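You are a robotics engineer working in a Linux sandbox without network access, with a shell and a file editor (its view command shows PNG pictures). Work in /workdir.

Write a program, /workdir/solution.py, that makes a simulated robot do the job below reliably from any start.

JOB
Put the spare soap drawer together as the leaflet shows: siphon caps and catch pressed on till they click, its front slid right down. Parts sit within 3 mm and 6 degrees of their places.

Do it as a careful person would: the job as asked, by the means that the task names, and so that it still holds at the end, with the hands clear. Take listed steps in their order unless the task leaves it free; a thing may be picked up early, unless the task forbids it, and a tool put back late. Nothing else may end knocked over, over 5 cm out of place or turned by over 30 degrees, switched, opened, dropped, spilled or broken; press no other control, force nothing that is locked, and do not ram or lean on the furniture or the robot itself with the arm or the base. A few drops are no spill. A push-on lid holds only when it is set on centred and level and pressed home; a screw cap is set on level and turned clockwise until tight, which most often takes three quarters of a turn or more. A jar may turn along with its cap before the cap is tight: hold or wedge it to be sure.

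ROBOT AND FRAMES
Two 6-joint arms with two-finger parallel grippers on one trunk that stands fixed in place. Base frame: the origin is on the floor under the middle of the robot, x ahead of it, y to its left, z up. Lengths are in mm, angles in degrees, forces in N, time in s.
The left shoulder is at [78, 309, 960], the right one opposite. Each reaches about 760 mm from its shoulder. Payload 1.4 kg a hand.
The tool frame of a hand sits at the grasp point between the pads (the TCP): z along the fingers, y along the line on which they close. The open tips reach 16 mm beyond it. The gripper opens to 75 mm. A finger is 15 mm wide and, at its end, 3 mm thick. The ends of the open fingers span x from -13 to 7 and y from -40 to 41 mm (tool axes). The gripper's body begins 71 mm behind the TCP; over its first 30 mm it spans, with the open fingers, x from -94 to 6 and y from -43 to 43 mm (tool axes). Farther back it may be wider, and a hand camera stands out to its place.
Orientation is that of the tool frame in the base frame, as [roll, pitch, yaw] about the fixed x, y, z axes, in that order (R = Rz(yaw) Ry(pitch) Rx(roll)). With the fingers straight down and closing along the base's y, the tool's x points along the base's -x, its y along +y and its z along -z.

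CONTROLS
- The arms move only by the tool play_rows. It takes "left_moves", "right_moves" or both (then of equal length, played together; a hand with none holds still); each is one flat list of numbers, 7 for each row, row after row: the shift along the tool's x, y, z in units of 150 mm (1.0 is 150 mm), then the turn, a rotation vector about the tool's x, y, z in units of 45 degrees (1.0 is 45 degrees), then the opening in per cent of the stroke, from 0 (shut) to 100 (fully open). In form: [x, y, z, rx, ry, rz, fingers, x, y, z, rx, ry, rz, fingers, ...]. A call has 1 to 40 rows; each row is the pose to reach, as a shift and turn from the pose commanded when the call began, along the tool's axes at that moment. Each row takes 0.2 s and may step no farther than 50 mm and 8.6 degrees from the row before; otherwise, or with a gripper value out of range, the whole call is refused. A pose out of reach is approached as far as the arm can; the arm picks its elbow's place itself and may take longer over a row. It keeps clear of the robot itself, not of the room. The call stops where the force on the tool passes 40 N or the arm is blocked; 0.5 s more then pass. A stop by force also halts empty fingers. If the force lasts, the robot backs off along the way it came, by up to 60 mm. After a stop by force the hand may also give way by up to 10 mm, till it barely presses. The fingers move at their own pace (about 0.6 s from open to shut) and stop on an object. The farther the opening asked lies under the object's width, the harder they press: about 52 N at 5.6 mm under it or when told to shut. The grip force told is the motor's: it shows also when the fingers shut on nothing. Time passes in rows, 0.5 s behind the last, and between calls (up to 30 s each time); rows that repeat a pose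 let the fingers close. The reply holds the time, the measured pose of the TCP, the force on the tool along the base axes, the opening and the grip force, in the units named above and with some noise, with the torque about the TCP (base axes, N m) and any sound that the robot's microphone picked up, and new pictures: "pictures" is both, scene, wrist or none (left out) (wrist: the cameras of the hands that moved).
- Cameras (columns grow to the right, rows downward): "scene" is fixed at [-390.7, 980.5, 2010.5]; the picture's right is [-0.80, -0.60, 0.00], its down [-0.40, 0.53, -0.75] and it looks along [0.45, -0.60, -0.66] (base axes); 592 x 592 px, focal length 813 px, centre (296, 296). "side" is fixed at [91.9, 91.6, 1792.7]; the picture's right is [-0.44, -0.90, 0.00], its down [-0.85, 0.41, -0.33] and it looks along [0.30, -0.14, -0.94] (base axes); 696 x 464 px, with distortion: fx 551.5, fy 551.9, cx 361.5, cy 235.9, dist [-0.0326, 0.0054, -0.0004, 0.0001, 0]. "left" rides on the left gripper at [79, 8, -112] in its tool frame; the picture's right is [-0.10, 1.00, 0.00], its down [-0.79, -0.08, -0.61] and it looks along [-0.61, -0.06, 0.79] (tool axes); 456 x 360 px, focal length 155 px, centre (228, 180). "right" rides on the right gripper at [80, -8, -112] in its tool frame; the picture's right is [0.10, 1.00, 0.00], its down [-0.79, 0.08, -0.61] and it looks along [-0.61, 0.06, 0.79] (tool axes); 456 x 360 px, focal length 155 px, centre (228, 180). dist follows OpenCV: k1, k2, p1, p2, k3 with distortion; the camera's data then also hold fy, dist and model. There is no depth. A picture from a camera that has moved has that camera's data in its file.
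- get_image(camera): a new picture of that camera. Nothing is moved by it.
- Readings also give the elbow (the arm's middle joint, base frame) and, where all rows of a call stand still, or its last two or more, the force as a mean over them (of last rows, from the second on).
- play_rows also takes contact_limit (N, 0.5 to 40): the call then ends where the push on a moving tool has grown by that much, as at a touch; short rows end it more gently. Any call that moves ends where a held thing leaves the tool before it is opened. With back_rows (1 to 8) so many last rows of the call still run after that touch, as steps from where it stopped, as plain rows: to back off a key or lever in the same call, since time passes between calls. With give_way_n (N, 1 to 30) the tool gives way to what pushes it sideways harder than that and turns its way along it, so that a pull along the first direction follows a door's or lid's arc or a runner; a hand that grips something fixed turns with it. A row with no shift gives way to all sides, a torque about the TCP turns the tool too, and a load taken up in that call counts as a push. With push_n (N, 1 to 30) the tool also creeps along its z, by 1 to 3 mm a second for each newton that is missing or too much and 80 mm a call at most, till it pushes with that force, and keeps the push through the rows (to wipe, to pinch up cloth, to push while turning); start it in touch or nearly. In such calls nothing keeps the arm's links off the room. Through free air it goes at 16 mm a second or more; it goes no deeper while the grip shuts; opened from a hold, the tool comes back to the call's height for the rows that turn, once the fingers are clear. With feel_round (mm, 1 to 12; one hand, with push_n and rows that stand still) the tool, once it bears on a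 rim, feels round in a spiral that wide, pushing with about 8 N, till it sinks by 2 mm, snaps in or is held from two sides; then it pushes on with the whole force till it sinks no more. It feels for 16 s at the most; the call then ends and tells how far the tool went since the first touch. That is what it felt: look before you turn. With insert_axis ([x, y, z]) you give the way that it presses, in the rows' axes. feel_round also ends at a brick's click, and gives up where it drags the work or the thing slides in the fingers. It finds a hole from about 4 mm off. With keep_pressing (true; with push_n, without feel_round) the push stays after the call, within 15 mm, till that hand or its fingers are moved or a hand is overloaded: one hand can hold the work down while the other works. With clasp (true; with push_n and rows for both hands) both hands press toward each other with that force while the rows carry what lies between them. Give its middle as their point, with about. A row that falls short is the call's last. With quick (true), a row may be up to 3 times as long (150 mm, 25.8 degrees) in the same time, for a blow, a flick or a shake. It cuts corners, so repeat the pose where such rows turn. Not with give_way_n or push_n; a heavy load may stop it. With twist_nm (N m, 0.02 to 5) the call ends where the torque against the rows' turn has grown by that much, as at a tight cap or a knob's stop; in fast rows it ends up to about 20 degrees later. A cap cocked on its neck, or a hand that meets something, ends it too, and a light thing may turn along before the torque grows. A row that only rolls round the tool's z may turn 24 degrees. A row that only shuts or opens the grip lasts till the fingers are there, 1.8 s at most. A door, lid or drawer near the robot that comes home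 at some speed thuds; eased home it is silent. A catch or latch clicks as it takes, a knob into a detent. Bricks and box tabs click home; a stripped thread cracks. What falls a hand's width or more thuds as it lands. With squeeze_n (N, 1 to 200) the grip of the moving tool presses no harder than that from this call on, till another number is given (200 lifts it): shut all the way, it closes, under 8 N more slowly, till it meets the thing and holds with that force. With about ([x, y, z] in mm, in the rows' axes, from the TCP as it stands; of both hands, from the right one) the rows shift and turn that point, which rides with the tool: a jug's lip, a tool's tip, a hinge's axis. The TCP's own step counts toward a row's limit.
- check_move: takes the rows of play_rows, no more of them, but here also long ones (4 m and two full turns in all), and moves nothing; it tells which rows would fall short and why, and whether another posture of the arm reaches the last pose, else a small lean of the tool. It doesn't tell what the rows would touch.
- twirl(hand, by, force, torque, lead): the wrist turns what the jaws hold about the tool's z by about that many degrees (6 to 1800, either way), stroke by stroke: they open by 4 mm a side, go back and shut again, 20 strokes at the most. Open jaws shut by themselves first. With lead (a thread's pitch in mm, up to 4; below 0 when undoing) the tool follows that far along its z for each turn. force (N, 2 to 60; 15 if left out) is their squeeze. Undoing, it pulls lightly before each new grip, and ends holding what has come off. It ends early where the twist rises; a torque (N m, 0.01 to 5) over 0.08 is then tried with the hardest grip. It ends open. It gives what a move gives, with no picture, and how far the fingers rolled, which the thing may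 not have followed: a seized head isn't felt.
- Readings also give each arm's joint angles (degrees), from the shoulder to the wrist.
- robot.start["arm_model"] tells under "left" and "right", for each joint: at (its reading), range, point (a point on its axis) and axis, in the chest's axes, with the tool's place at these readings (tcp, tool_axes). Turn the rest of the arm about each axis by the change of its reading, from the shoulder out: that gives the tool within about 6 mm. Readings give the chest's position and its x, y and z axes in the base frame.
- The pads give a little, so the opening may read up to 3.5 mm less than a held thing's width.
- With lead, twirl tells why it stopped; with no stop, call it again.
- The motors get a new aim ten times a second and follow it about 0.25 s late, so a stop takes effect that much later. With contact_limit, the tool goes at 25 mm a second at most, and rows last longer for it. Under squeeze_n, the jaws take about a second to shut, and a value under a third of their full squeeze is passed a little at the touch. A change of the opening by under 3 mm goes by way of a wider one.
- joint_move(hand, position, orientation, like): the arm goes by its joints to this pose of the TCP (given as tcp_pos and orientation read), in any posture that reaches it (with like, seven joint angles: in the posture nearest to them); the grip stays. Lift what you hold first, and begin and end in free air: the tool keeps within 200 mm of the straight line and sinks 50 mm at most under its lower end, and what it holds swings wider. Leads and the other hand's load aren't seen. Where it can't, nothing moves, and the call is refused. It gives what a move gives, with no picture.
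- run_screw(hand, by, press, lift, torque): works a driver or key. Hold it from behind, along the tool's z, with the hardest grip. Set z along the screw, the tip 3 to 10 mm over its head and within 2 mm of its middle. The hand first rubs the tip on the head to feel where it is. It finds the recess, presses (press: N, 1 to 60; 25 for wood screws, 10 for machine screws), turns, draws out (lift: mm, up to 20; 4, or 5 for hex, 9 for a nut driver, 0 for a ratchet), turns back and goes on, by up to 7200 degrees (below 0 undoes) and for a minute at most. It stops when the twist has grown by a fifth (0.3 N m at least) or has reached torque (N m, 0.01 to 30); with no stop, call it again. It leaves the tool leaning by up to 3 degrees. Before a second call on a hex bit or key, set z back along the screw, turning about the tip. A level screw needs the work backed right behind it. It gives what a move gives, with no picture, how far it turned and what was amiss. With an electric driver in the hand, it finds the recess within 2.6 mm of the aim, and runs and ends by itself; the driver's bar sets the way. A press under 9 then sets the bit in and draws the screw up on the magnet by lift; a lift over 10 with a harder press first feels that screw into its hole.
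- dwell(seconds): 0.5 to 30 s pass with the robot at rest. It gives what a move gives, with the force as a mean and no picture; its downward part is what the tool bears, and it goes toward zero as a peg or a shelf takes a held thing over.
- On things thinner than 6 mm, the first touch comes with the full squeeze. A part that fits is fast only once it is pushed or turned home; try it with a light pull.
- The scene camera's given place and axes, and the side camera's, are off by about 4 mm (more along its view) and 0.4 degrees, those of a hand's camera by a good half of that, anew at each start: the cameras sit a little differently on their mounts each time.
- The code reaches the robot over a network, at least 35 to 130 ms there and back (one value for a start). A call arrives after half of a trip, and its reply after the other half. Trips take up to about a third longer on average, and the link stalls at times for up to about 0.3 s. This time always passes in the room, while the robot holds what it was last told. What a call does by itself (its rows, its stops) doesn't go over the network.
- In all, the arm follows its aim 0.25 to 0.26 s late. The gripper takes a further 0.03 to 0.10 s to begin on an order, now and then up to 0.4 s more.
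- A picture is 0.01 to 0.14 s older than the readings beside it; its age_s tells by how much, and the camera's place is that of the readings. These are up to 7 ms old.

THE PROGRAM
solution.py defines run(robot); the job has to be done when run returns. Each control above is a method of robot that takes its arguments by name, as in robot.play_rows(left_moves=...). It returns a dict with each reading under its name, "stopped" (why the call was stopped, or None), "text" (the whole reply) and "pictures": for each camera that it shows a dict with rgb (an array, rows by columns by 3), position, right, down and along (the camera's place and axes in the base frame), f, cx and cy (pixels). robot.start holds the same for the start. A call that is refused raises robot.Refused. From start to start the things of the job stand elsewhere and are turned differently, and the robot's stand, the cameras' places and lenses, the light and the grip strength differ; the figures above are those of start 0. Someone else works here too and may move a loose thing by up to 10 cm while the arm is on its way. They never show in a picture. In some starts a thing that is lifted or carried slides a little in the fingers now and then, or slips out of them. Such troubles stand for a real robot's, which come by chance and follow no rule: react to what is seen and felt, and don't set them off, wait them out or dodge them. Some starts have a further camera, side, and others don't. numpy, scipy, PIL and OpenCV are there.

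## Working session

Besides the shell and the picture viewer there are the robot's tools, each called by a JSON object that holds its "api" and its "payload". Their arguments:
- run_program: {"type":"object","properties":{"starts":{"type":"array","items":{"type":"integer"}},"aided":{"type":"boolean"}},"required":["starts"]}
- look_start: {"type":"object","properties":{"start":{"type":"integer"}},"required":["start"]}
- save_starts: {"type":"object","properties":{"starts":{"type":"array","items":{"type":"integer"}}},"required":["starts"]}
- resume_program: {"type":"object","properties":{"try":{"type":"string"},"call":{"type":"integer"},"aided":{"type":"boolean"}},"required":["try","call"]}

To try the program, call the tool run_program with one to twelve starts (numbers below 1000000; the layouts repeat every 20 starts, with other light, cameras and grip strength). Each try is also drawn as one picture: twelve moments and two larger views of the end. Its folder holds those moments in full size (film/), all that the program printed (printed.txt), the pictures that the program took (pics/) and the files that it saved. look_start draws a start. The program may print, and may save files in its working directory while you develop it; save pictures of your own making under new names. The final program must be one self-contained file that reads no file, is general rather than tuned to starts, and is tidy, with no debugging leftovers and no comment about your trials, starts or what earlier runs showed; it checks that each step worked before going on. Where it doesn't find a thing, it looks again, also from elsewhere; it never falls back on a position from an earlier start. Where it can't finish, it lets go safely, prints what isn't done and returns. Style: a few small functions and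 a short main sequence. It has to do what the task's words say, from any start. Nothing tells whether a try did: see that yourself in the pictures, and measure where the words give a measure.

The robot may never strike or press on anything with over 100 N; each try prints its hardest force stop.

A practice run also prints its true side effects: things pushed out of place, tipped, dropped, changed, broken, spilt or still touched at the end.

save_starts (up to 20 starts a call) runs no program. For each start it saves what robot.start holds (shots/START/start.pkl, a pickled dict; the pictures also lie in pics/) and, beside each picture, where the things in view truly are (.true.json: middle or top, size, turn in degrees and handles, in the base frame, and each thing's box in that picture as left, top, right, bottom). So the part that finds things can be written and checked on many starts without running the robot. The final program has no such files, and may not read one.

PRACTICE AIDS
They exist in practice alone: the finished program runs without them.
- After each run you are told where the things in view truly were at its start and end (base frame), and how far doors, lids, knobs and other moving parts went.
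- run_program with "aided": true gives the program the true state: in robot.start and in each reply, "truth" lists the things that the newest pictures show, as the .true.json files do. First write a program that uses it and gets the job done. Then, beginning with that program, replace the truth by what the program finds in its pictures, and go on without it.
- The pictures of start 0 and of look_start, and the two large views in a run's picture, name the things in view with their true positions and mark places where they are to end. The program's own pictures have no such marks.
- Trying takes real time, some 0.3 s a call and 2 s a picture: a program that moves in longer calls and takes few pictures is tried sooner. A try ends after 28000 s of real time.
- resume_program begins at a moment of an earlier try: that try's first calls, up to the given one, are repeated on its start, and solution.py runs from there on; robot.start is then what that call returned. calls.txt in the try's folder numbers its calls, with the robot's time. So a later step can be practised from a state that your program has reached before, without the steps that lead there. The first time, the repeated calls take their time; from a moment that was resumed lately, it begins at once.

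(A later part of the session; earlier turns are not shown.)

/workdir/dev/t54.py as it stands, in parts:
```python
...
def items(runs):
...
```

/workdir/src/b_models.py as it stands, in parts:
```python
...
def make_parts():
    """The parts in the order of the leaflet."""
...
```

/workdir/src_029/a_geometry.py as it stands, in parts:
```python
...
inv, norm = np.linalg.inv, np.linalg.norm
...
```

```bash
cd /workdir; cat src/c_vision.py src/d_chain.py src/e_arm.py
```

```text
# ---------------------------------------------------------------- seeing

class View:
    """One picture, with its camera's pose T and the bodies that are expected in it; riders move with it."""

    def __init__(self, picture, T, scene, riders=()):
        self.rgb, self.scene, self.riders, self._T, self.doubt = picture["rgb"], scene, riders, T, None
        self.f, self.centre = picture["f"], np.array([picture["cx"], picture["cy"]])
        self.size = np.array(self.rgb.shape[1::-1])
        self.smooth = cv2.GaussianBlur(self.rgb.astype(np.float32), (0, 0), 0.6)
        self.slopes = [cv2.Scharr(self.smooth, -1, *d, scale=1 / 32) for d in ((1, 0), (0, 1))]
        sharp, soft = (np.hypot(*[cv2.GaussianBlur(s[..., 1], (0, 0), k) for s in self.slopes]) for k in (0.1, 1))
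        crest = (soft > 8) & (soft >= cv2.dilate(soft, np.ones((3, 3))))
        self.blur = np.clip(np.percentile(sharp[crest] / soft[crest], 30) ** 2 - 1, 0.3, 1.6) ** -0.5

    @property
    def T(self):
        return self._T

    @T.setter
    def T(self, T):
        for body in self.riders:
            body.T = T @ inv(self._T) @ body.T
        self._T = T

    def project(self, points):
        local = apply(inv(self.T), points)
        return local[..., :2] / np.maximum(local[..., 2:], 1) * self.f + self.centre

    def rays(self, pixels):
        return np.c_[(pixels - self.centre) / self.f, np.ones(len(pixels))]

    def cast(self, pixels, scene):
        """Face label, inverse depth and colour of what each pixel should show."""
        rays, (u, v) = self.rays(pixels).T, pixels.T.copy()
        label, near, colour = np.zeros(len(u), int), np.zeros(len(u)), np.tile(WOOD, (len(u), 1))
        for index, body in enumerate((body for body in scene if body.T is not None), 1):
            eye = inv(body.T) @ self.T
            starts = np.cumsum([0] + [len(solid.corners) for solid in body.solids[:-1]])
            outline = self.project(apply(body.T, body.corners))
            bounds = zip(np.minimum.reduceat(outline, starts), np.maximum.reduceat(outline, starts))
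            for solid, ((u0, v0), (u1, v1)) in zip(body.solids, bounds):
                inside = np.flatnonzero((u > u0) & (u < u1) & (v > v0) & (v < v1))
                planes = solid.planes @ eye
                front = planes[:, 3] > 0
                if len(inside) and front.any():
                    depth = -(planes[:, :3] / (planes[:, 3:] + 1e-9)) @ rays[:, inside]
                    entry = depth[front].min(0)
                    hit = entry > np.maximum(depth[~front].max(0), near[inside])
                    face, inside = np.flatnonzero(front)[depth[front][:, hit].argmin(0)], inside[hit]
                    label[inside], near[inside] = solid.faces[face] ^ (64 * index), entry[hit]
                    colour[inside] = solid.colour + solid.lit * (solid.planes[face, :3] @ body.T[2, :3, None] > 0.3)
        return label, near, colour

    def edge_points(self, body, spacing, source=None):
        """Points on the visible edges of a body, with their normals in the picture."""
        ends, eye = [], inv(body.T) @ self.T[:, 3]
        for k, solid in enumerate(body.solids):
            a, b, left, right = solid.edges.T
            front = solid.planes @ eye > 0
            shown = (front[left] != front[right]) | (front[left] & (solid.faces[left] != solid.faces[right]))
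            ends.append(np.stack([solid.corners[a[shown]], solid.corners[b[shown]]], 1))
            if source is not None: source.append(np.c_[np.full(shown.sum(), k), a[shown], b[shown]])  #DEV
        ends = apply(body.T, np.concatenate(ends))
        lengths = norm(np.diff(self.project(ends), axis=1)[:, 0], axis=1)
        counts = np.clip(lengths / spacing + np.arange(len(ends)) * 0.618 % 1, 0, 150).astype(int)
        edge = np.repeat(np.arange(len(ends)), counts)
        along = (np.concatenate([np.arange(n) for n in counts]) + 0.5) / counts[edge]
        spans = ends[edge, 1] - ends[edge, 0]
        points = ends[edge, 0] + along[:, None] * spans
        pixels, depth = self.project(points), apply(inv(self.T), points)[:, 2]
        normals = (self.project(points + 1e-3 * spans) - pixels)[:, ::-1] * [1, -1]
        normals /= norm(normals, axis=1, keepdims=True) + 1e-12
        keep = np.flatnonzero((depth > 20) & ((pixels > 5) & (pixels < self.size - 5)).all(1))
        sides = np.concatenate([pixels[keep] + s * normals[keep] for s in (-0.05, 0.05)])
        label, near = (x.reshape(2, -1) for x in self.cast(sides, self.scene)[:2])
        keep = keep[(label[0] != label[1]) & (near.min(0) * (depth[keep] - 1) < 1)]
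        if source is not None: source[:] = [np.concatenate(source)[edge[keep]], along[keep]]  #DEV
        return points[keep], normals[keep]

    def edge_scores(self, points, normals, shifts):
        """How well the picture, shifted along each normal, shows the run of faces expected there."""
        n, pixels, across = len(points), self.project(points), np.arange(-3.375, 3.4, 0.25)
        label, _, colour = self.cast((pixels[:, None] + across[:, None] * normals[:, None]).reshape(-1, 2), self.scene)
        places = np.where(np.diff(label.reshape(n, -1)) != 0, across[1:] - 0.125, np.inf)
        nearest = np.arange(n)[:, None], np.abs(places).argsort(1)[:, :3]
        places, contrast = places[nearest], np.diff(colour.reshape(n, -1, 3), axis=1)[nearest]
        contrast = contrast - 0.8 * contrast.mean(2, keepdims=True)
        used = np.isfinite(places)
        places = np.where(used, places, 0)
        where = pixels[:, None, None] + (places[..., None] + shifts)[..., None] * normals[:, None, None] - 0.5
        where = where.reshape(n, -1, 2).astype(np.float32)
        slope = sum(cv2.remap(s, where, None, cv2.INTER_CUBIC) * normals[:, k, None, None]
                    for k, s in enumerate(self.slopes)).reshape(n, 3, -1, 3)
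        agrees = used[..., None] & ((slope * contrast[:, :, None]).sum(3) >= 0)
        slope = (slope * agrees[..., None]).reshape(n, 3, -1)
        overlap = np.exp(-0.5 * ((places[:, None] - places[..., None]) / self.blur) ** 2)
        overlap = overlap * used[:, None] * used[..., None] + 0.05 * np.eye(3)
        energy = (slope * (inv(overlap) @ slope)).reshape(n, 3, len(shifts), 3).sum((1, 3))
        return np.sqrt(energy / 3), 1 / used.sum(1).clip(1)

    def jacobian(self, points, normals, origin):
        """Pixels that each edge moves along its normal for each mm and degree of a nudge about origin."""
        local = apply(inv(self.T), points)
        pull = np.c_[normals, -(normals * local[:, :2]).sum(1) / local[:, 2]] * self.f / local[:, 2:]
        pull = pull @ self.T[:3, :3].T
        return np.c_[pull, np.radians(np.cross(points - origin, pull))]


def best_peaks(scores, shifts, expected, width):
    """Place and strength of the likeliest peak in each row of scores."""
    middle = scores[:, 1:-1]
    peak = (middle >= scores[:, :-2]) & (middle > scores[:, 2:])
    merit = peak * middle / (middle + 8) * np.exp(-0.5 * ((shifts[1:-1] - expected[:, None]) / width) ** 2)
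    row, k = np.arange(len(scores)), merit.argmax(1) + 1
    before, top, after = scores[row, k - 1], scores[row, k], scores[row, k + 1]
    fraction = np.clip(0.5 * (before - after) / np.minimum(before - 2 * top + after, -1e-6), -0.5, 0.5)
    return shifts[k] + fraction * (shifts[1] - shifts[0]), top * (merit.max(1) > 0)


def rough_step(J, scores, share, shifts, covariance):
    """Draws ever narrower clouds of steps and gives the one that puts most edges on edges."""
    merit = (scores ** 2 / (scores ** 2 + 100) * share[:, None]).astype(np.float32)
    root, rows = np.linalg.cholesky(covariance), np.arange(len(J)) * len(shifts)
    best = rng.normal(size=(60, len(root)))
    for width in np.geomspace(max(shifts[-1] / 6, 0.8), 0.5, 6):
        table = gaussian_filter1d(merit, 2 * width, axis=1, mode="constant")
        table[:, [0, -1]] = table.mean(1, keepdims=True)
        spread = np.linalg.cholesky(np.cov(best.T) + 1e-6 * np.eye(len(root)))
        draws = best[rng.integers(len(best), size=1200)] + 0.7 * rng.normal(size=(1200, len(root))) @ spread.T
        index = np.clip(2 * (draws @ (J @ root).T - shifts[0]) + 0.5, 0, len(shifts) - 1).astype(int)
        total = table.ravel()[rows + index].sum(1) - 0.3 * (draws ** 2).sum(1)
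        best = draws[np.argsort(-total)[:60]]
    return root @ best[0]


Fit = namedtuple("Fit", "shares merits covariance")


def fit(views, bodies, doubts, spacing=1.5):
    """Moves the view or bodies named in doubts till the edges of the bodies lie on those in the pictures.

    Gives for each body the share of its edges that do and by how many points that beats half, and the doubt left."""
    starts, covariance = {mover: mover.T for mover in doubts}, block_diag(*doubts.values())
    prior, narrowing = inv(covariance), 1
    for _ in range(6):
        edges = [(view, body, *view.edge_points(body, spacing)) for view in views for body in bodies]
        edges = [edge for edge in edges if len(edge[2])]
        if sum(len(points) for _, _, points, _ in edges) < 10:
            return Fit(np.zeros(len(bodies)), np.full(len(bodies), -np.inf), covariance)
        J = np.block([[view.jacobian(points, normals, mover.T[:3, 3]) * ((mover is body) - (mover is view))
                       for mover in doubts] for view, body, points, normals in edges])
        reach = np.clip(np.ceil(3 * narrowing * np.percentile(((J @ covariance) * J).sum(1), 80) ** 0.5), 3, 30)
        shifts = np.arange(-reach, reach + 0.1, 0.5)
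        scores, share = map(np.concatenate, zip(*[view.edge_scores(*edge, shifts) for view, _, *edge in edges]))
        back = np.concatenate([change(mover.T, start) for mover, start in starts.items()])
        step = rough_step(J, scores, share, shifts, covariance * narrowing ** 2) if reach > 3 else 0 * back
        for width in np.geomspace(1.5, 0.7, 5):
            found, strength = best_peaks(scores, shifts, J @ step, width)
            miss = (found - J @ step) / width
            weight = share * strength ** 2 / (strength ** 2 + 9) / (1 + (miss / 0.6) ** 2) ** 2 / width ** 2
            left = inv((J.T * weight) @ J + prior)
            step = left @ (J.T @ (weight * found) + prior @ back)
        for mover, part in zip(doubts, step.reshape(-1, 6)):
            mover.T = nudged(mover.T, part)
        moved = np.percentile(abs(J @ step), 90)
        if moved < 0.6:
            break
        narrowing *= min(0.5, moved / reach)
    owner = np.concatenate([[bodies.index(body)] * len(points) for _, body, points, _ in edges])
    matched = (abs(found - J @ step) < 0.7) & (strength > 1.5)
    hits, counts = (np.bincount(owner, weights, len(bodies)) for weights in (matched, None))
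    return Fit(hits / (counts + 5), hits - counts / 2, left)


# ---------------------------------------------------------------- arms

class Chain:
    """The kinematics of one arm. It takes single postures and poses as well as stacks of them."""

    def __init__(self, model, chest):
        turning = np.any(model["axis"], axis=1)
        self.at, self.range, self.axes = (np.array(model[key])[turning] for key in ("at", "range", "axis"))
        self.points = np.array(model["point"])[turning] + chest
        self.tool = pose(np.add(model["tcp"], chest), turn_of(np.transpose(model["tool_axes"])))

    def forward(self, joints, point=(0, 0, 0)):
        """The tool's pose, and the nudge that a degree of each joint gives to a point of the tool."""
        T, axes, pivots = np.eye(4), [], []
        for angle, pivot, axis in zip((joints - self.at).T, self.points, self.axes):
            T = T @ pose(pivot, np.multiply.outer(angle, axis)) @ pose(-pivot)
            axes.append(T[..., :3, :3] @ axis)
            pivots.append(T[..., :3, :] @ [*pivot, 1])
        T = T @ self.tool
        shifts = np.radians(np.cross(axes, T[..., :3, :] @ [*point, 1] - pivots))
        return T, np.moveaxis(np.concatenate([shifts, axes], -1), 0, -1)

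    def inverse(self, goal):
        """Joint angles that give the tool this pose; nan where there are none."""
        joints = np.tile([0, 30, 100, 40, 90, 0.0], goal.shape[:-2] + (1,))
        for _ in range(14):
            T, J = self.forward(joints)
            step = np.linalg.solve(J + 1e-9 * np.eye(6), change(T, goal)[..., None])[..., 0]
            size = abs(step[..., :5]).max(-1, keepdims=True)
            joints = (joints + step / np.maximum(1, size / 30) + 180) % 360 - 180
            if size.max() < 0.01:
                break
        return np.where(size < 0.1, joints, np.nan)


class Trouble(Exception):
    """A step did not work out."""


def camera_pose(picture):
    return pose(picture["position"], turn_of(np.transpose([picture[k] for k in ("right", "down", "along")])))


class Arm:
    """One arm with its camera.

    A Kalman filter learns from each picture how the arm differs from its readings: error holds
    six joint offsets, a shift of the shoulder and a nudge of the tool in its own axes."""

    def __init__(self, robot, side, scene):
        self.robot, self.side, self.sign, self.scene = robot, side, 1 if side == "left" else -1, scene
        self.chain = Chain(robot.start["arm_model"][side], robot.start["chest position"])
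        self.error, self.covariance = np.zeros(15), doubt(*np.repeat([2, 2, 8, 1, 0.3], 3))
        self.joints, self.opening, self.held, self.grip, self.gripped = None, 75, None, None, None
        self.note(robot.start)
        self.aim = self.joints
        self.mount = self.find_mount(robot.start["pictures"][side])

    def find_mount(self, picture):
        """The camera's pose in the tool frame, from where it shows the fingers."""
        hand, spread = self.hand(np.eye(4)), doubt(2, 2, 2, 0.25, 0.25, 0.25)
        view = View(picture, inv(self.chain.forward(self.joints)[0]) @ camera_pose(picture), hand)
        best_fit([view], hand[0], pose(rng.normal(0, 3, (12, 3))), spread, 3)
        best_fit([view], hand[0], [pose(hand[0].T[:3, 3])], spread, 3)
        return inv(hand[0].T) @ view.T

    def hand(self, T):
        return [Body(finger_solids(self.width, -self.sign), T), Body(palm_solids(self.width), T)]

    def note(self, reply):
        """Takes in the readings of a reply."""
        turn = Rotation.from_euler("xyz", reply[f"{self.side}_orientation"], degrees=True).as_rotvec(degrees=True)
        joints = self.chain.inverse(pose(reply[f"{self.side}_tcp_pos"], turn))
        if self.joints is not None:
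            self.covariance[:6, :6] += np.diag(abs(joints - self.joints) * [1, 1, 1, 1, 9, 1] * 0.04 ** 2)
        self.joints, self.width = joints, reply[f"{self.side}_gripper_width"]
        self.force = np.array(reply[f"{self.side}_contact_force"])
        self.listen(reply)
        self.update()

    def listen(self, reply):
        """A part that clicks is home once it has been heard to."""
        if self.held and self.held.clicks and ("snap" in reply["text"] or "click" in reply["text"]):
            self.held.seated = True

    def update(self):
        """Works out the tool's pose T, and moves along what it holds."""
        self.T = self.locate(self.joints)
        if self.held:
            self.held.T = self.T @ self.grip

    def locate(self, joints):
        """Where the tool truly is at these joint readings."""
        error = self.error
        return pose(error[6:9]) @ self.chain.forward(joints + error[:6])[0] @ pose(error[9:12], error[12:])

    def solve(self, goal):
        """The joint readings at which the tool is truly at goal."""
        error = self.error
        return self.chain.inverse(pose(-error[6:9]) @ goal @ inv(pose(error[9:12], error[12:]))) - error[:6]

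    def view(self):
        """Takes a picture."""
        reply, hand = self.robot.get_image(camera=self.side), self.hand(self.T)
        self.listen(reply)
        return View(reply["pictures"][self.side], self.T @ self.mount, self.scene.bodies + hand,
                    hand + [self.held] * bool(self.held))

    def look(self):
        """Takes a picture and finds from the board and the drawer where it was taken from."""
        scene, view = self.scene, self.view()
        expected = view.T
        self.covariance[9:, 9:] += doubt(0.4, 0.4, 0.4, 0.1, 0.1, 0.1)
        J = self.chain.forward(self.joints + self.error[:6], self.mount[:3, 3])[1]
        H = np.c_[J, np.eye(6, 3), nudge_of(self.T, expected[:3, 3])]
        spread, rough = H @ self.covariance @ H.T, doubt(2, 2, 2, 0.7, 0.7, 0.7)
        tries = [(10, expected, scene.drawer.T, None)]
        for slack in (1, 2, 4, 2, 4, 8):
            _, view.T, scene.drawer.T, _ = max(tries, key=lambda result: result[0])
            doubts = {view: spread + rough * slack ** 2,
                      scene.drawer: doubt(*np.array([1, 1, 0, 0, 0, 0.3]) * slack * scene.jostled + 0.01)}
            shares, merits, left = fit([view], [scene.board, scene.drawer], doubts, 4)
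            miss = change(expected, view.T)
            tries.append((merits.sum() - miss @ inv(spread + rough) @ miss, view.T, scene.drawer.T, left))
            if merits.min() > -2 and shares.max() > 0.65:
                break
        _, view.T, scene.drawer.T, left = max(tries, key=lambda result: result[0])
        if left is not None:
            gain = self.covariance @ H.T @ inv(spread + 3 * left[:6, :6])
            self.error += gain @ change(expected, view.T)
            self.covariance -= gain @ H @ self.covariance
        debug("look", self, view, shares=shares, miss=change(expected, view.T), slack=len(tries) - 1, expected=expected, spread=spread, merits=[t[0] for t in tries])  #DEV
        scene.follow_drawer()
        self.update()
        view.riders, view.doubt = view.riders[:2], H @ self.covariance @ H.T
        view.T = self.T @ self.mount
        return view

    def rows(self, path):
        """The rows that take the aim along a path of joint readings."""
        steps = inv(self.chain.forward(self.aim)[0]) @ self.chain.forward(np.array(path))[0]
        rows = np.c_[steps[:, :3, 3] / 150, turn_of(steps) / 45, np.full(len(steps), self.opening / 0.75)]
        return {f"{self.side}_moves": rows.ravel().tolist()}

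    @functools.cache
    def reaches(self, *tool):
        """Asks the robot whether the arm can come down to a tool pose, given flat, without meeting its body."""
        above, there = self.solve(pose([(0, 0, 120), (-8, 0, -4)]) @ np.reshape(tool, (4, 4)))
        path = [*np.linspace(self.aim, above, 5)[1:], there]
        return np.isfinite(path).all() and "short" not in self.robot.check_move(**self.rows(path))["text"]

    def play(self, path):
        try:
            reply = self.robot.play_rows(**self.rows(path))
        except self.robot.Refused as refusal:
            raise Trouble(f"a move was refused ({refusal})") from refusal
        self.note(reply)
        mishap = reply["stopped"] or "out of reach" * ("out of reach" in reply["text"])
        leash = 1.8 + 0.4 * norm(self.force)   # more lag than that means that the robot has cut the rows short
        self.aim = self.joints + np.clip(path[-1] - self.joints, -leash, leash) * (not mishap)
        debug("play", self, reply=reply)  #DEV
        if mishap:
            raise Trouble(mishap)

    def sweep(self, joints, pace=25):
        """Moves the aim evenly to these joint readings, by about pace mm a row."""
        ends = self.chain.forward(np.linspace(self.aim, joints, 9))[0]
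        steps = change(ends[:-1], ends[1:])
        count = int(8 * max(norm(steps[:, :3], axis=1).max() / pace, norm(steps[:, 3:], axis=1).max() / 7.5)) + 2
        path = np.linspace(self.aim, joints, count + 1)[1:]
        for chunk in np.array_split(path, 1 + count // 22):
            self.play(chunk)

    def reach(self, goal, leans=(0, 8, -8, 16, -16)):
        """The joint readings for a pose, with the tool leant in or out by the first of these angles that works."""
        across = np.cross((0, 0, 1), goal[:3, 3] - self.chain.points[0])
        for lean in leans:
            joints = self.solve(nudged(goal, np.r_[0, 0, 0, lean * across / norm(across)]))
            if ((joints > self.chain.range[:, 0]) & (joints < self.chain.range[:, 1])).all():
                return joints
        raise Trouble("out of reach")

    def go(self, goal, pace=25):
        self.sweep(self.reach(goal), pace)

    def steer(self, goal, rise=None):
        """Closes most of the gap to goal; with rise, the aim goes up by that much whatever the gap in height.

        In free air the aim skips the play that friction gives the shoulder when it reverses."""
        step = np.clip(0.7 * change(self.T, goal), -8, 8)
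        step[2] = step[2] if rise is None else rise
        turns = self.reach(nudged(self.T, step), [0]) - self.joints
        lag = (self.aim - self.joints)[1]
        if abs(turns[1]) > 0.08 and -0.7 < lag < 1 and self.force[2] < 3:
            turns[1] += max(0.35 - lag, 0) if turns[1] > 0 else -0.7 - lag
        self.play(np.linspace(self.aim, self.aim + turns, 5)[1:])

    def settle(self, goal, within=0.4):
        """Brings the tool to goal through free air, more exactly sideways than in height.

        Every move ends a little at random, so the demands are eased from step to step."""
        for step in range(12):
            gap, slack = change(self.T, goal), within + 0.02 * step ** 2
            there = norm(gap[:2]) < slack and abs(gap[2]) < 1 + slack and norm(gap[3:]) < 1.5 * slack
            if there or (self.force[2] > 7 and gap[2] < 0):
                break
            self.steer(goal)
        debug("settle", self, gap=change(self.T, goal), steps=step)  #DEV
        if norm(change(self.T, goal)[:3]) > 4:
            raise Trouble("the hand is caught on something")

    def lower(self, path, end, force=4, stride=4):
        """Follows the poses path(height) down to end, till the tool bears with that force, or till a click.

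        Gives the height reached."""
        height, stalls = self.T[2, 3] - path(0)[2, 3], 0
        while height > end + 0.7 and stalls < 8 + 2 * min(self.force[2], force):
            if self.held and self.held.seated:
                break
            step, before = np.clip((height - end) / 2, 1.5, stride), height
            self.steer(path(height - step), -step)
            height = self.T[2, 3] - path(0)[2, 3]
            stalls = max(0, stalls + 1 - 3 * (before - height) / step)
            if self.force[2] > force and (before - height < step / 2 or self.force[2] > force + 8):
                break
        return height

    def ease(self):
        """Takes the pressure off."""
        self.sweep(self.joints, 6)

    def set_opening(self, opening):
        self.opening = opening
        self.play([self.aim] * 5)
```

```bash
cd /workdir; cat src/f_plan.py src/g_steps.py
```

```text
# ---------------------------------------------------------------- planning

GAP = 6          # room between an open finger and the part
HEADROOM = 100   # height over the board at which things are carried
UNEVEN = [box(xs, ys, (-1, 20), SLATE) for xs, ys in (   # where the drawer and the parts' stands take up the board
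    ((-80, 110), (-150, 150)), ((-85, 95), (-240, -165)), ((-90, -10), (160, 300)))]


class Scene:
    """What is known of the work."""

    def __init__(self):
        self.board, self.drawer, self.parts = Body(board_solids()), Body(drawer_solids()), make_parts()
        self.stands, self.surroundings = Body(stand_solids()), Body(surrounding_solids())
        self.bodies = [self.board, self.drawer, *self.parts, Body(PLINTH, np.eye(4)), self.stands]
        self.jostled = 0.1   # how far the drawer may shift on the board from one look to the next

    def begin(self, board):
        """Takes the board to lie in this pose, with the drawer on it and the plates in their holders."""
        self.board.T = self.drawer.T = self.stands.T = self.surroundings.T = board
        for part in self.parts:
            part.T = None if part.stands else board @ part.holder

    def slots(self, part):
        """The poses of a part in its seat and, if it has one, in its holder."""
        return [self.drawer.T @ part.seat] + ([] if part.holder is None else [self.board.T @ part.holder])

    def follow_drawer(self):
        """Moves the seated parts along with the drawer."""
        for part in self.parts:
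            if part.seated:
                part.T = self.drawer.T @ part.seat

    def obstacles(self, part):
        return [body for body in [self.surroundings] + self.bodies if body.T is not None and body is not part]


def aloft(scene, tool, points):
    """The tool's pose raised or lowered till the lowest of these points of it is at carrying height."""
    return raised(tool, scene.board.T[2, 3] + HEADROOM - apply(tool, points)[:, 2].min())


def strain(arm, tools):
    """How near the arm comes to its joints' limits at each tool pose; inf where it can't get there."""
    joints = arm.solve(tools)
    margin = np.nan_to_num(np.minimum(joints - arm.chain.range[:, 0], arm.chain.range[:, 1] - joints))
    margin[:, 2] -= 20   # near full stretch the elbow's last degrees give no reach
    return np.where(margin.min(1) > 4, (5 / np.maximum(margin, 1)).sum(1), np.inf)


def spare_room(tool, width, bodies):
    """How much more room than it needs the open hand has among these bodies; below 0 if it does not fit."""
    (points, needed), spare = hand_points(width + 2 * GAP), np.inf
    for body in bodies:
        spare = min(spare, (body.clearance(apply(tool, points)) - needed).min())
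        if spare < 0:
            break
    return spare


def holds(arm, part, T, grasps):
    """The ways for an arm to hold a part that stands at T: cost and tool pose for each of these grasps that works."""
    ways = [(grasp, T @ twin @ grasp.T) for grasp in grasps for twin in part.twins]
    ways = [(grasp, tool) for grasp, tool in ways if tool[2, 2] < -0.45]
    if not ways:
        return {}
    scene, tools, best = arm.scene, np.array([tool for _, tool in ways]), {}
    obstacles = [Body(part.solids, T)] + scene.obstacles(part)
    shunned = [body for body in obstacles if body is scene.stands or isinstance(body, Part) and not body.seated]
    lifted = raised(tools, scene.board.T[2, 3] + HEADROOM - apply(T, part.corners)[:, 2].min())
    costs = strain(arm, tools) + strain(arm, lifted) + 15 * (tools[:, 2, 0] + 0.1) ** 2
    for failed in part.failed:
        costs += 3 * np.exp(-(norm(change(failed, tools), axis=1) / 20) ** 2)
    for i in np.argsort(costs)[:np.isfinite(costs).sum()]:
        grasp, tool = ways[i]
        if grasp not in best and spare_room(tool, grasp.width, obstacles) > 0:
            best[grasp] = costs[i] + grasp.cost + max(0, 5 - spare_room(tool, grasp.width, shunned)), tool
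    return best


Move = namedtuple("Move", "cost arm grasp start end")


def best_move(arms, starts, ends, limit=np.inf):
    """The cheapest way to carry a part between two places, given each arm's holds at both; or None."""
    moves = [Move(start[grasp][0] + end[grasp][0], arm, grasp, start[grasp][1], end[grasp][1])
             for arm, start, end in zip(arms, starts, ends) for grasp in start if grasp in end]
    for move in sorted(moves, key=lambda move: move.cost):
        if move.cost < limit and all(tool[0, 3] > 340 or move.arm.reaches(*tool.flat) for tool in move[3:]):
            return move


def resting_places(scene, part, rests):
    """Poses on the board or the bench where the part can rest in one of these attitudes, clear of everything."""
    edges = np.concatenate([apply(body.T, wire(body.solids, 8)) for body in scene.obstacles(part)])
    body, outline, uneven = Body(part.solids), wire(part.solids, 20), Body(UNEVEN, scene.board.T)
    for y, attitude in zip(rng.uniform(-440, 440, 600), rng.choice(rests, 600)):
        for x, yaw in rng.uniform((-150, 0), (120, 360), (150, 2)):
            body.T = scene.board.T @ pose((x, y, level_at(x, y)), (0, 0, yaw)) @ attitude
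            if body.T[0, 3] > 280 and uneven.clearance(apply(body.T, outline)).min() > 0:
                if (body.clearance(edges[norm(edges - body.T[:3, 3], axis=1) < 130]) > 9).all():
                    yield body.T
                    break


def route(arms, part, goals, rests):
    """The first move toward one of these poses, and whether it gets there or else to a stop for a new grasp."""
    grasps = part.grasps + part.rescues * part.fallen
    starts, ends = [holds(arm, part, part.T, grasps) for arm in arms], [{} for _ in arms]
    for T, (arm, end) in itertools.product(goals, zip(arms, ends)):
        end.update({grasp: way for grasp, way in holds(arm, part, T, grasps).items()
                    if grasp not in end or way[0] < end[grasp][0]})
    direct = best_move(arms, starts, ends)
    cost, best = (direct.cost, (direct, True)) if direct else (np.inf, None)
    useful = [grasp for grasp in grasps if any(grasp in ways for ways in starts + ends)]
    for count, T in enumerate(resting_places(arms[0].scene, part, rests) if cost > 14 and part.stands else ()):
        stops = [holds(arm, part, T, useful) for arm in arms]
        first = best_move(arms, starts, stops, cost - 4)
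        second = first and best_move(arms, stops, ends, cost - 4 - first.cost)
        if second:
            cost, best = first.cost + second.cost + 4, (first, False)
        if count > np.clip(3 * cost, 40, 200):
            break
    if not best:
        raise Trouble(f"no grasp brings the {part.name} to its place")
    return best


def plan(arms, part):
    """The next move for a part, and whether it ends in the seat. A fallen part is first turned up, in quarter turns."""
    scene, kind = arms[0].scene, posture(part.T)
    rests = attitudes(part, kind, 100)
    if kind == STANDING_UP:
        return route(arms, part, [scene.drawer.T @ part.seat], rests)
    goals = itertools.islice(resting_places(scene, part, attitudes(part, kind + 1, 600)), 120)
    return route(arms, part, goals, rests[[(rests[:, 2, :3] @ part.T[2, :3]).argmax()]])[0], False


# ---------------------------------------------------------------- steps

# Where the hand goes to look for the board (x, y, yaw), and for parts (x, y from the board's middle, yaw, tilt).
LOOKOUTS = [(350, -120, 10), (320, -30, 15), (340, -220, 20), (360, -70, -10), (400, -100, 0), (280, -120, 0)]
STATIONS = [((10, 210, 15, 10), (-30, 260, 0, -8), (0, 310, -35, 10)),
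            ((30, 90, -25, 10), (-30, 60, -10, -8), (-50, 190, 10, 10)),
            ((30, 300, 30, 10), (-30, 370, 10, -8), (20, 400, -20, 10))]
OFFSETS = [(0, 0), (0, 0), (1.4, 0), (-1.4, 0), (0, 1.4), (0, -1.4), (2.8, 0), (-2.8, 0)]   # along the view, across it
SLIPS = [(0, (2, 0.5, 0.7, 0.3, 0.5, 0.3), 0),   # how far down a part has slid, the spreads about that, a handicap
         (0, (3, 0.5, 1, 0.5, 8, 0.5), 0.1),
         (6, (1.2, 0.5, 1.5, 0.5, 6, 0.5), 0.1)]


def watching(x, y, z, yaw, tilt=10):
    """A tool pose with the fingers down, tilted a little ahead, and the camera looking that way."""
    return pose((x, y, z), (0, 0, yaw)) @ pose(turn=(0, 180 - tilt, 0))


def travel(arm, tool):
    """Goes over a tool pose at carrying height, unless the arm is over it already."""
    points = hand_points(75)[0]
    if arm.held:
        points = np.r_[points, apply(arm.grip, arm.held.corners)]
    if norm(np.delete(change(arm.T, tool), 2)) > 12:
        up, over = (aloft(arm.scene, T, points) for T in (arm.T, tool))
        if up[2, 3] > arm.T[2, 3] + 10:
            arm.go(up, 15)
        goal = raised(over, max(0, tool[2, 3] - over[2, 3]))
        for T in arm.locate(np.linspace(arm.joints, arm.reach(goal), 9)[1:-1]):   # wide swings of the wrist would sag
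            higher = aloft(arm.scene, T, points)
            if higher[2, 3] > T[2, 3] + 12:
                arm.go(higher)
        arm.go(goal)


def park(arm):
    goal = watching(260, 430 * arm.sign, 960, 25 * arm.sign)
    if norm(change(arm.T, goal)[:3]) > 60:
        with suppress(Trouble):
            if arm.scene.board.T is not None:
                travel(arm, goal)
        arm.go(goal, 35)


def find_board(arm):
    """Finds the board with the drawer on it. It lies level and square before the robot."""
    scene, whole = arm.scene, Body(board_solids() + drawer_solids())
    places = np.array(list(itertools.product(np.linspace(330, 490, 4), np.linspace(-130, 70, 5), [730])))
    seen = []
    for x, y, yaw in LOOKOUTS:
        arm.go(watching(x, y, 930, yaw))
        view = arm.view()
        view.scene = view.scene + [whole]
        lever = nudge_of(pose(view.T[:3, 3]), places.mean(0))
        spread = lever @ doubt(22, 22, 8, 3, 3, 3) @ lever.T
        share = best_fit([view], whole, pose(rng.normal(places, (10, 10, 0))), spread, 4)
        middle = arm.T[:3, 3] - (inv(whole.T) @ arm.T)[:3, 3]
        debug("note", arm, what=f"board {share:.2f}")  #DEV
        if share > 0.65 or share > 0.48 and any(norm(middle - earlier) < 15 for earlier in seen):
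            scene.begin(pose(middle))
            return arm.look()
        seen.append(middle)
    raise Trouble("the work board was not found")


def survey(arms, parts):
    """Looks for those of the parts whose place is unknown, from ever new sides."""
    for (attempt, stations), arm in itertools.product(enumerate(STATIONS), arms):
        missing, board, views = [part for part in parts if part.T is None], arm.scene.board.T, []
        if not missing:
            return
        arm.opening = 75
        for x, y, yaw, tilt in stations:
            arm.go(board @ watching(x, y * arm.sign, 165, yaw * arm.sign, tilt))
            views.append(arm.look())
            views[-1].scene = views[-1].scene + [arm.scene.surroundings]
        for part in missing:
            find(views, part, arm.scene, attempt)
        park(arm)


def confirm(arm, part):
    """Looks whether the part still is where it was."""
    view, before = arm.look(), part.T
    lever = nudge_of(pose(view.T[:3, 3]), before[:3, 3])
    spread = part.doubt + lever @ view.doubt @ lever.T
    share = best_fit([view], part, [before], spread)
    if share < 0.6 and part.doubt is not FIXED:
        share = best_fit([view], part, [part.T, before, before], spread + LOOSE)
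    debug("refit", None, view, part=part, shares=[share])  #DEV
    enough = 0.3 if part.doubt is FIXED else 0.44 if part.failed else 0.58
    if share < enough or norm(change(before, part.T)[:3]) > 15:
        raise Trouble("it is not where it was")


def sharpen(arm, part):
    """Improves the part's pose from close by, if enough of it can be seen."""
    view, before = arm.view(), part.T
    share = best_fit([view], part, [before], part.doubt / 9 + doubt(0.8, 0.8, 0.8, 0.2, 0.2, 0.2), 1)
    debug("look", arm, view, shares=[1, 1], miss=np.zeros(6), slack=0)  #DEV
    debug("refit", None, view, part=part, shares=[share], moved=change(before, part.T))  #DEV
    if share < 0.55:
        part.T = before


def check_grip(arm):
    """Looks how the held part sits in the fingers: much as it was gripped, slid down, or pivoted."""
    view, part, results = arm.look(), arm.held, []
    for slide, spreads, handicap in SLIPS[:2 if part.low else 3]:   # a slide would not show on a low part
        part.T = start = raised(arm.T @ arm.gripped, -slide)
        lever = nudge_of(upright(arm.T), start[:3, 3])
        spread = lever @ doubt(*spreads) @ lever.T + doubt(0, 0, 0, 0, 0, 4 * part.clicks)   # round parts can spin
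        share = fit([view], [part], {part: spread}, 1).shares[0]
        step = change(start, part.T)
        results.append((share - handicap - 0.01 * step @ inv(spread) @ step, handicap, inv(arm.T) @ part.T))
        shares = [share] if not handicap else shares + [share]  #DEV
    _, slipped, arm.grip = max(results, key=lambda result: result[0])
    which = [arm.grip is r[2] for r in results].index(True)  #DEV
    debug("grip", arm, slip=change(arm.gripped, arm.grip), wide=change(arm.gripped, results[1][2]), shares=shares, slid=which)  #DEV
    if slipped:
        arm.gripped = arm.grip
    arm.update()
    debug("refit", None, view, part=part, shares=[shares[which]])  #DEV


def feel_ground(arm, part, path):
    """Touches down beside a low part. That tells better than a picture how far it is along the line of sight."""
    arm.lower(path, -9, 4, 2)
    error = apply(arm.T, arm.hand(arm.T)[0].corners)[:, 2].min() - apply(part.T, part.corners)[:, 2].min()
    sight = part.T[:3, 3] - (arm.T @ arm.mount)[:3, 3]
    debug("note", arm, what=f"ground {error:.1f} F{arm.force[2]:.0f}")  #DEV
    if arm.force[2] > 4 and abs(error) < 7:
        part.T = pose(sight * error / sight[2]) @ part.T
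    arm.ease()
    return min(0, arm.T[2, 3] - path(0)[2, 3] + 1.5)


def pick(part, move):
    """Comes down on the part in the plane of the fingers, grips it and lifts it."""
    arm, tool = move.arm, inv(part.T) @ move.start
    up = (0, 0, 1) - move.start[2, 1] * move.start[:3, 1]
    clear = apply(part.T, part.corners)[:, 2].max() + 20 - move.start[2, 3]

    def path(height):
        return pose(up * height / up[2]) @ part.T @ tool

    arm.opening = min(75, move.grasp.width + 2 * GAP)
    travel(arm, move.start)
    arm.go(path(clear + 20))
    confirm(arm, part)
    arm.go(path(clear + 2), 6)
    arm.settle(path(clear + 2), 1.2)
    if arm.lower(path, 5, stride=6) > 8:
        raise Trouble("a finger came down on something")
    sharpen(arm, part)
    arm.settle(path(4), 1)
    arm.lower(path, 0)
    arm.settle(path(feel_ground(arm, part, path) if part.low else 0))
    off = change(np.eye(4), inv(path(0)) @ arm.T) * [1, 0, 1, 0, 1, 0]
    arm.set_opening(0)
    debug("shut", arm, off=off)  #DEV
    if not max(move.grasp.width - 4.5, 1.2) < arm.width < move.grasp.width + 1:
        raise Trouble("the fingers missed it")
    arm.held = part
    arm.grip = arm.gripped = inv(move.grasp.T @ pose(off[:3], off[3:]))
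    arm.go(raised(arm.T, 30), 5)


def release(arm):
    """Lets go, draws the fingers back the way they taper, and lifts the hand."""
    arm.held = None
    arm.set_opening(arm.opening or min(75, arm.width + 1 + 2 * GAP))
    arm.go(arm.T @ pose((-7, 0, -20)), 5)
    arm.go(raised(arm.T, 28), 8)


def set_down(arm, place):
    """Puts the held part down in that pose."""
    def path(height):
        return raised(place @ inv(arm.grip), height)

    travel(arm, path(0))
    arm.go(path(30), 15)
    check_grip(arm)
    arm.lower(path, -12, 3)
    arm.ease()
    part = arm.held
    release(arm)
    part.T = place


def insert(arm, seat):
    """Slides the held part down into its seat. Where it catches on the way, it is tried a little aside."""
    part, scene = arm.held, arm.scene
    place, aside = inv(scene.drawer.T) @ seat, (0, 0)

    def path(height):
        tool = scene.drawer.T @ place @ inv(arm.grip)
        return pose(upright(tool)[:3, :3] @ (*aside, height)) @ tool

    travel(arm, path(0))
    arm.go(path(part.stroke + 28), 15)
    check_grip(arm)
    arm.lower(path, part.stroke + 5)
    for aside in OFFSETS:
        arm.settle(path(part.stroke + 5), 0.8)
        check_grip(arm)
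        arm.settle(path(part.stroke + 4), 0.3)
        scene.jostled = 1.5
        if arm.lower(path, -6, 5, 3) < part.stroke / 3 + 2:
            arm.lower(path, -10, part.push, 3)
        arm.ease()
        height = arm.T[2, 3] - path(0)[2, 3]
        debug("stop", arm, left=height, gap=change(path(0), arm.T), click=part.seated)  #DEV
        if part.seated if part.clicks else height < part.leeway:
            return release(arm)
        arm.go(raised(arm.T, max(5, part.stroke + 8 - height)), 3)
        if height < -3:   # it went right past its seat, so it needs a new grip
            break
    raise Trouble("it does not go in")


def check_seat(arm, part):
    """Looks whether the part has stayed in its seat."""
    view, scene = arm.look(), arm.scene
    share = best_fit([view], part, [scene.drawer.T @ part.seat], doubt(1, 1, 1, 1, 1, 1))
    debug("refit", None, view, part=part, shares=[share])  #DEV
    debug("seated", arm, off=change(scene.drawer.T @ part.seat, part.T))  #DEV
    part.seated, scene.jostled = part.seated or share > 0.45, 0.5
    if not part.seated:
        raise Trouble("it is not seen in its place")


def recover(arm, origin):
    """Frees the hand after a mishap. A loose part that it still holds goes back to where it came from."""
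    for place in (origin, origin, None):
        with suppress(Trouble):
            arm.ease()
            loose = arm.held and arm.width > 1 and not arm.held.seated
            return set_down(arm, place) if loose and place is not None else release(arm)


def assemble(arms, part):
    """Brings one part into its seat, by way of a stop where it needs a new grasp."""
    for _ in range(9):
        arms[0].scene.follow_drawer()
        for arm in arms:
            park(arm)
        survey(arms, [part])
        if part.seated:
            return
        if part.T is None:
            raise Trouble(f"the {part.name} was not found")
        move, last = plan(arms, part)
        debug("plan", move.arm, name=part.name, last=last, cost=move.cost)  #DEV
        origin, end = (tool @ inv(move.grasp.T) for tool in (move.start, move.end))
        try:
            pick(part, move)
            if last:
                insert(move.arm, end)
                check_seat(move.arm, part)
            else:
                set_down(move.arm, end)
                part.doubt = STANDING
        except Trouble as trouble:
            debug("trouble", move.arm, why=str(trouble))  #DEV
            recover(move.arm, origin)
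            part.failed.append(move.start)
            part.T = None
            arms = sorted(arms, key=lambda arm: arm is not move.arm)
    raise Trouble(f"the {part.name} would not go into its place")


def run(robot):
    robot = Spy(robot)  #DEV
    scene = Scene()
    arms = [Arm(robot, side, scene) for side in ("right", "left")]
    try:
        park(arms[1])
        find_board(arms[0])
        survey(arms, scene.parts)
        for part in scene.parts:
            assemble(arms, part)
    except Trouble as trouble:
        print(f"Stopped: {trouble}. Not fitted:", ", ".join(part.name for part in scene.parts if not part.seated))
    except Exception: print(traceback.format_exc())  #DEV
    finally: dump()  #DEV
    for arm in arms:
        with suppress(Trouble):
            park(arm)
```

```bash
cd /workdir/dev; cat h.py | head -30; cat mk.sh; cat drop.py; cat > t116.py <<'E'
from vw import *
for p in make_parts():
    hull=ConvexHull(p.corners)
    a,b,c=p.corners[hull.simplices.T];areas=norm(np.cross(b-a,c-a),axis=1)/2
    d={}
    for pl,ar in zip(hull.equations,areas):
        k=round(-pl[2],2);d[k]=d.get(k,0)+ar
    print(p.name,sorted((k,round(v)) for k,v in d.items()))
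E
python t116.py
```

```text
from common import *
import time,sys
np.set_printoptions(suppress=True,linewidth=220,precision=2)
for f in sorted(glob.glob('/workdir/src/[a-z]_*.py')): exec(compile(open(f).read(),f,'exec'))
def debug(*a,**k): pass
def rtcp(r,h):
    T=np.eye(4);T[:3,:3]=Rotation.from_euler('xyz',r[h+'_orientation'],degrees=True).as_matrix();T[:3,3]=r[h+'_tcp_pos'];return T
def pcam(p):
    T=np.eye(4);T[:3,:3]=Rotation.from_matrix(np.c_[p['right'],p['down'],p['along']]).as_matrix();T[:3,3]=p['position'];return T
def draw(v,bodies,k=3,crop=None,spacing=2,gamma=1):
    im=cv2.resize((255*(v.rgb/255)**gamma).astype(np.uint8),None,fx=k,fy=k,interpolation=cv2.INTER_CUBIC)
    for b,col in zip(bodies,itertools.cycle([(255,0,0),(255,255,0),(255,0,255),(0,255,255)])):
        P,n=v.edge_points(b,spacing)
        for x,y in v.project(P)*k: im[int(y):int(y)+1+(k>3),int(x):int(x)+1+(k>3)]=col
    if crop is not None:
        x,y,w,h=[int(c) for c in crop];x=int(np.clip(x-w//2,0,456-w));y=int(np.clip(y-h//2,0,360-h));im=im[y*k:(y+h)*k,x*k:(x+w)*k]
    return flip(im)
NAMES={'green siphon cap':(lambda:cap_solids(GREEN),(0,0,34.5),0),'blue siphon cap':(lambda:cap_solids(BLUE),(0,0,34.5),0),'release catch':(catch_solids,(11.5,0,9),0),'liquid flap':(lambda:plate_solids(SLATE),(0,0,37),90),'lint comb':(lambda:plate_solids(BLACK),(0,0,37),90),'softener cover':(cover_solids,(0,0,14),0),'drawer front':(front_solids,(0,0,39),0)}
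def truepose(t):
    T=pose(t['centre'],(0,0,t['yaw']+NAMES[t['name']][2]))@pose(-np.array(NAMES[t['name']][1]))
    if t['tilt']==0: T[2,3]=t['foot_top_z'][0]
    return T
def views9(tags=None,starts=S9):
    import common
    lock={(s,tag):T for s,tag,c,T,left,q in pickle.load(open('/workdir/dev/lock9.pkl','rb'))};BS,DS=board_solids(),drawer_solids();SS={n:x[0]() for n,x in NAMES.items()}
    for s in starts:
        O=common.board(s);tr=truth(s)
        for tag,c,p,r in pics(9,None,s):
            if tag=='start' or (tags and tag not in tags): continue
            T=lock[s,tag];H=T@inv(pcam(p))@rtcp(r,c)
#!/bin/bash
# development build; with "final" the tidy one
cd /workdir
if [ "$1" = final ]; then cat src/[a-g]_*.py | grep -v '#DEV' > solution.py
else cat src/[a-g]_*.py dev/pre.py "$@" > solution.py; fi
python -m py_compile solution.py
# dev scenario: let chosen parts fall over once, then fit only those
_pick=pick;DONE=set()
def pick(part,move):
    _pick(part,move)
    if part.name in DONE: return
    DONE.add(part.name);arm=move.arm
    r=np.random.default_rng(int(abs(arm.robot.start['right_tcp_pos'][0])*100))
    if part.name=='front': goal=nudged(arm.T,np.r_[0,0,0,part.T[:3,1]*TILT])
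    else:
        goal=raised(arm.T,5)
        a=r.uniform(0,360)
        for k in range(12):
            g=nudged(raised(arm.T,25),np.r_[0,0,0,35*np.cos(np.radians(a+97*k)),35*np.sin(np.radians(a+97*k)),0])
            if strain(arm,g[None])[0]<5 and g[2,2]<-.7 and g[2,0]<.4: goal=g;break
        arm.go(raised(arm.T,25),8)
    arm.go(goal,6)
    if part.name=='front': arm.go(raised(arm.T,-15),6)
    arm.held=None;arm.set_opening(70)
    raise Trouble('dev drop')
_make=make_parts;_assemble=assemble
def assemble(arms,part):
    if part.name in WHICH(arms[0].scene.board.T[:3,3]): _assemble(arms,part)
green cap [(np.float64(-1.0), 47), (np.float64(-0.7), 86), (np.float64(-0.12), 1477), (np.float64(-0.0), 2199), (np.float64(1.0), 285)]
blue cap [(np.float64(-1.0), 47), (np.float64(-0.7), 86), (np.float64(-0.12), 1477), (np.float64(-0.0), 2199), (np.float64(1.0), 285)]
cover [(np.float64(-1.0), 142), (np.float64(-0.92), 1597), (np.float64(-0.87), 1250), (np.float64(-0.69), 4864), (np.float64(-0.0), 622), (np.float64(1.0), 6069)]
comb [(np.float64(-1.0), 95), (np.float64(-0.67), 166), (np.float64(0.0), 9784), (np.float64(1.0), 206)]
flap [(np.float64(-1.0), 95), (np.float64(-0.67), 166), (np.float64(0.0), 9784), (np.float64(1.0), 206)]
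catch [(np.float64(-1.0), 595), (np.float64(-0.98), 19), (np.float64(-0.71), 40), (np.float64(-0.7), 34), (np.float64(0.0), 1188), (np.float64(0.35), 51), (np.float64(0.75), 72), (np.float64(0.85), 91), (np.float64(0.86), 205), (np.float64(0.87), 96), (np.float64(1.0), 256)]
front [(np.float64(-1.0), 1521), (np.float64(-0.92), 780), (np.float64(-0.44), 3159), (np.float64(-0.39), 438), (np.float64(0.0), 24905), (np.float64(0.26), 75), (np.float64(0.39), 370), (np.float64(0.41), 32), (np.float64(0.92), 363), (np.float64(0.94), 32), (np.float64(1.0), 3262)]
```

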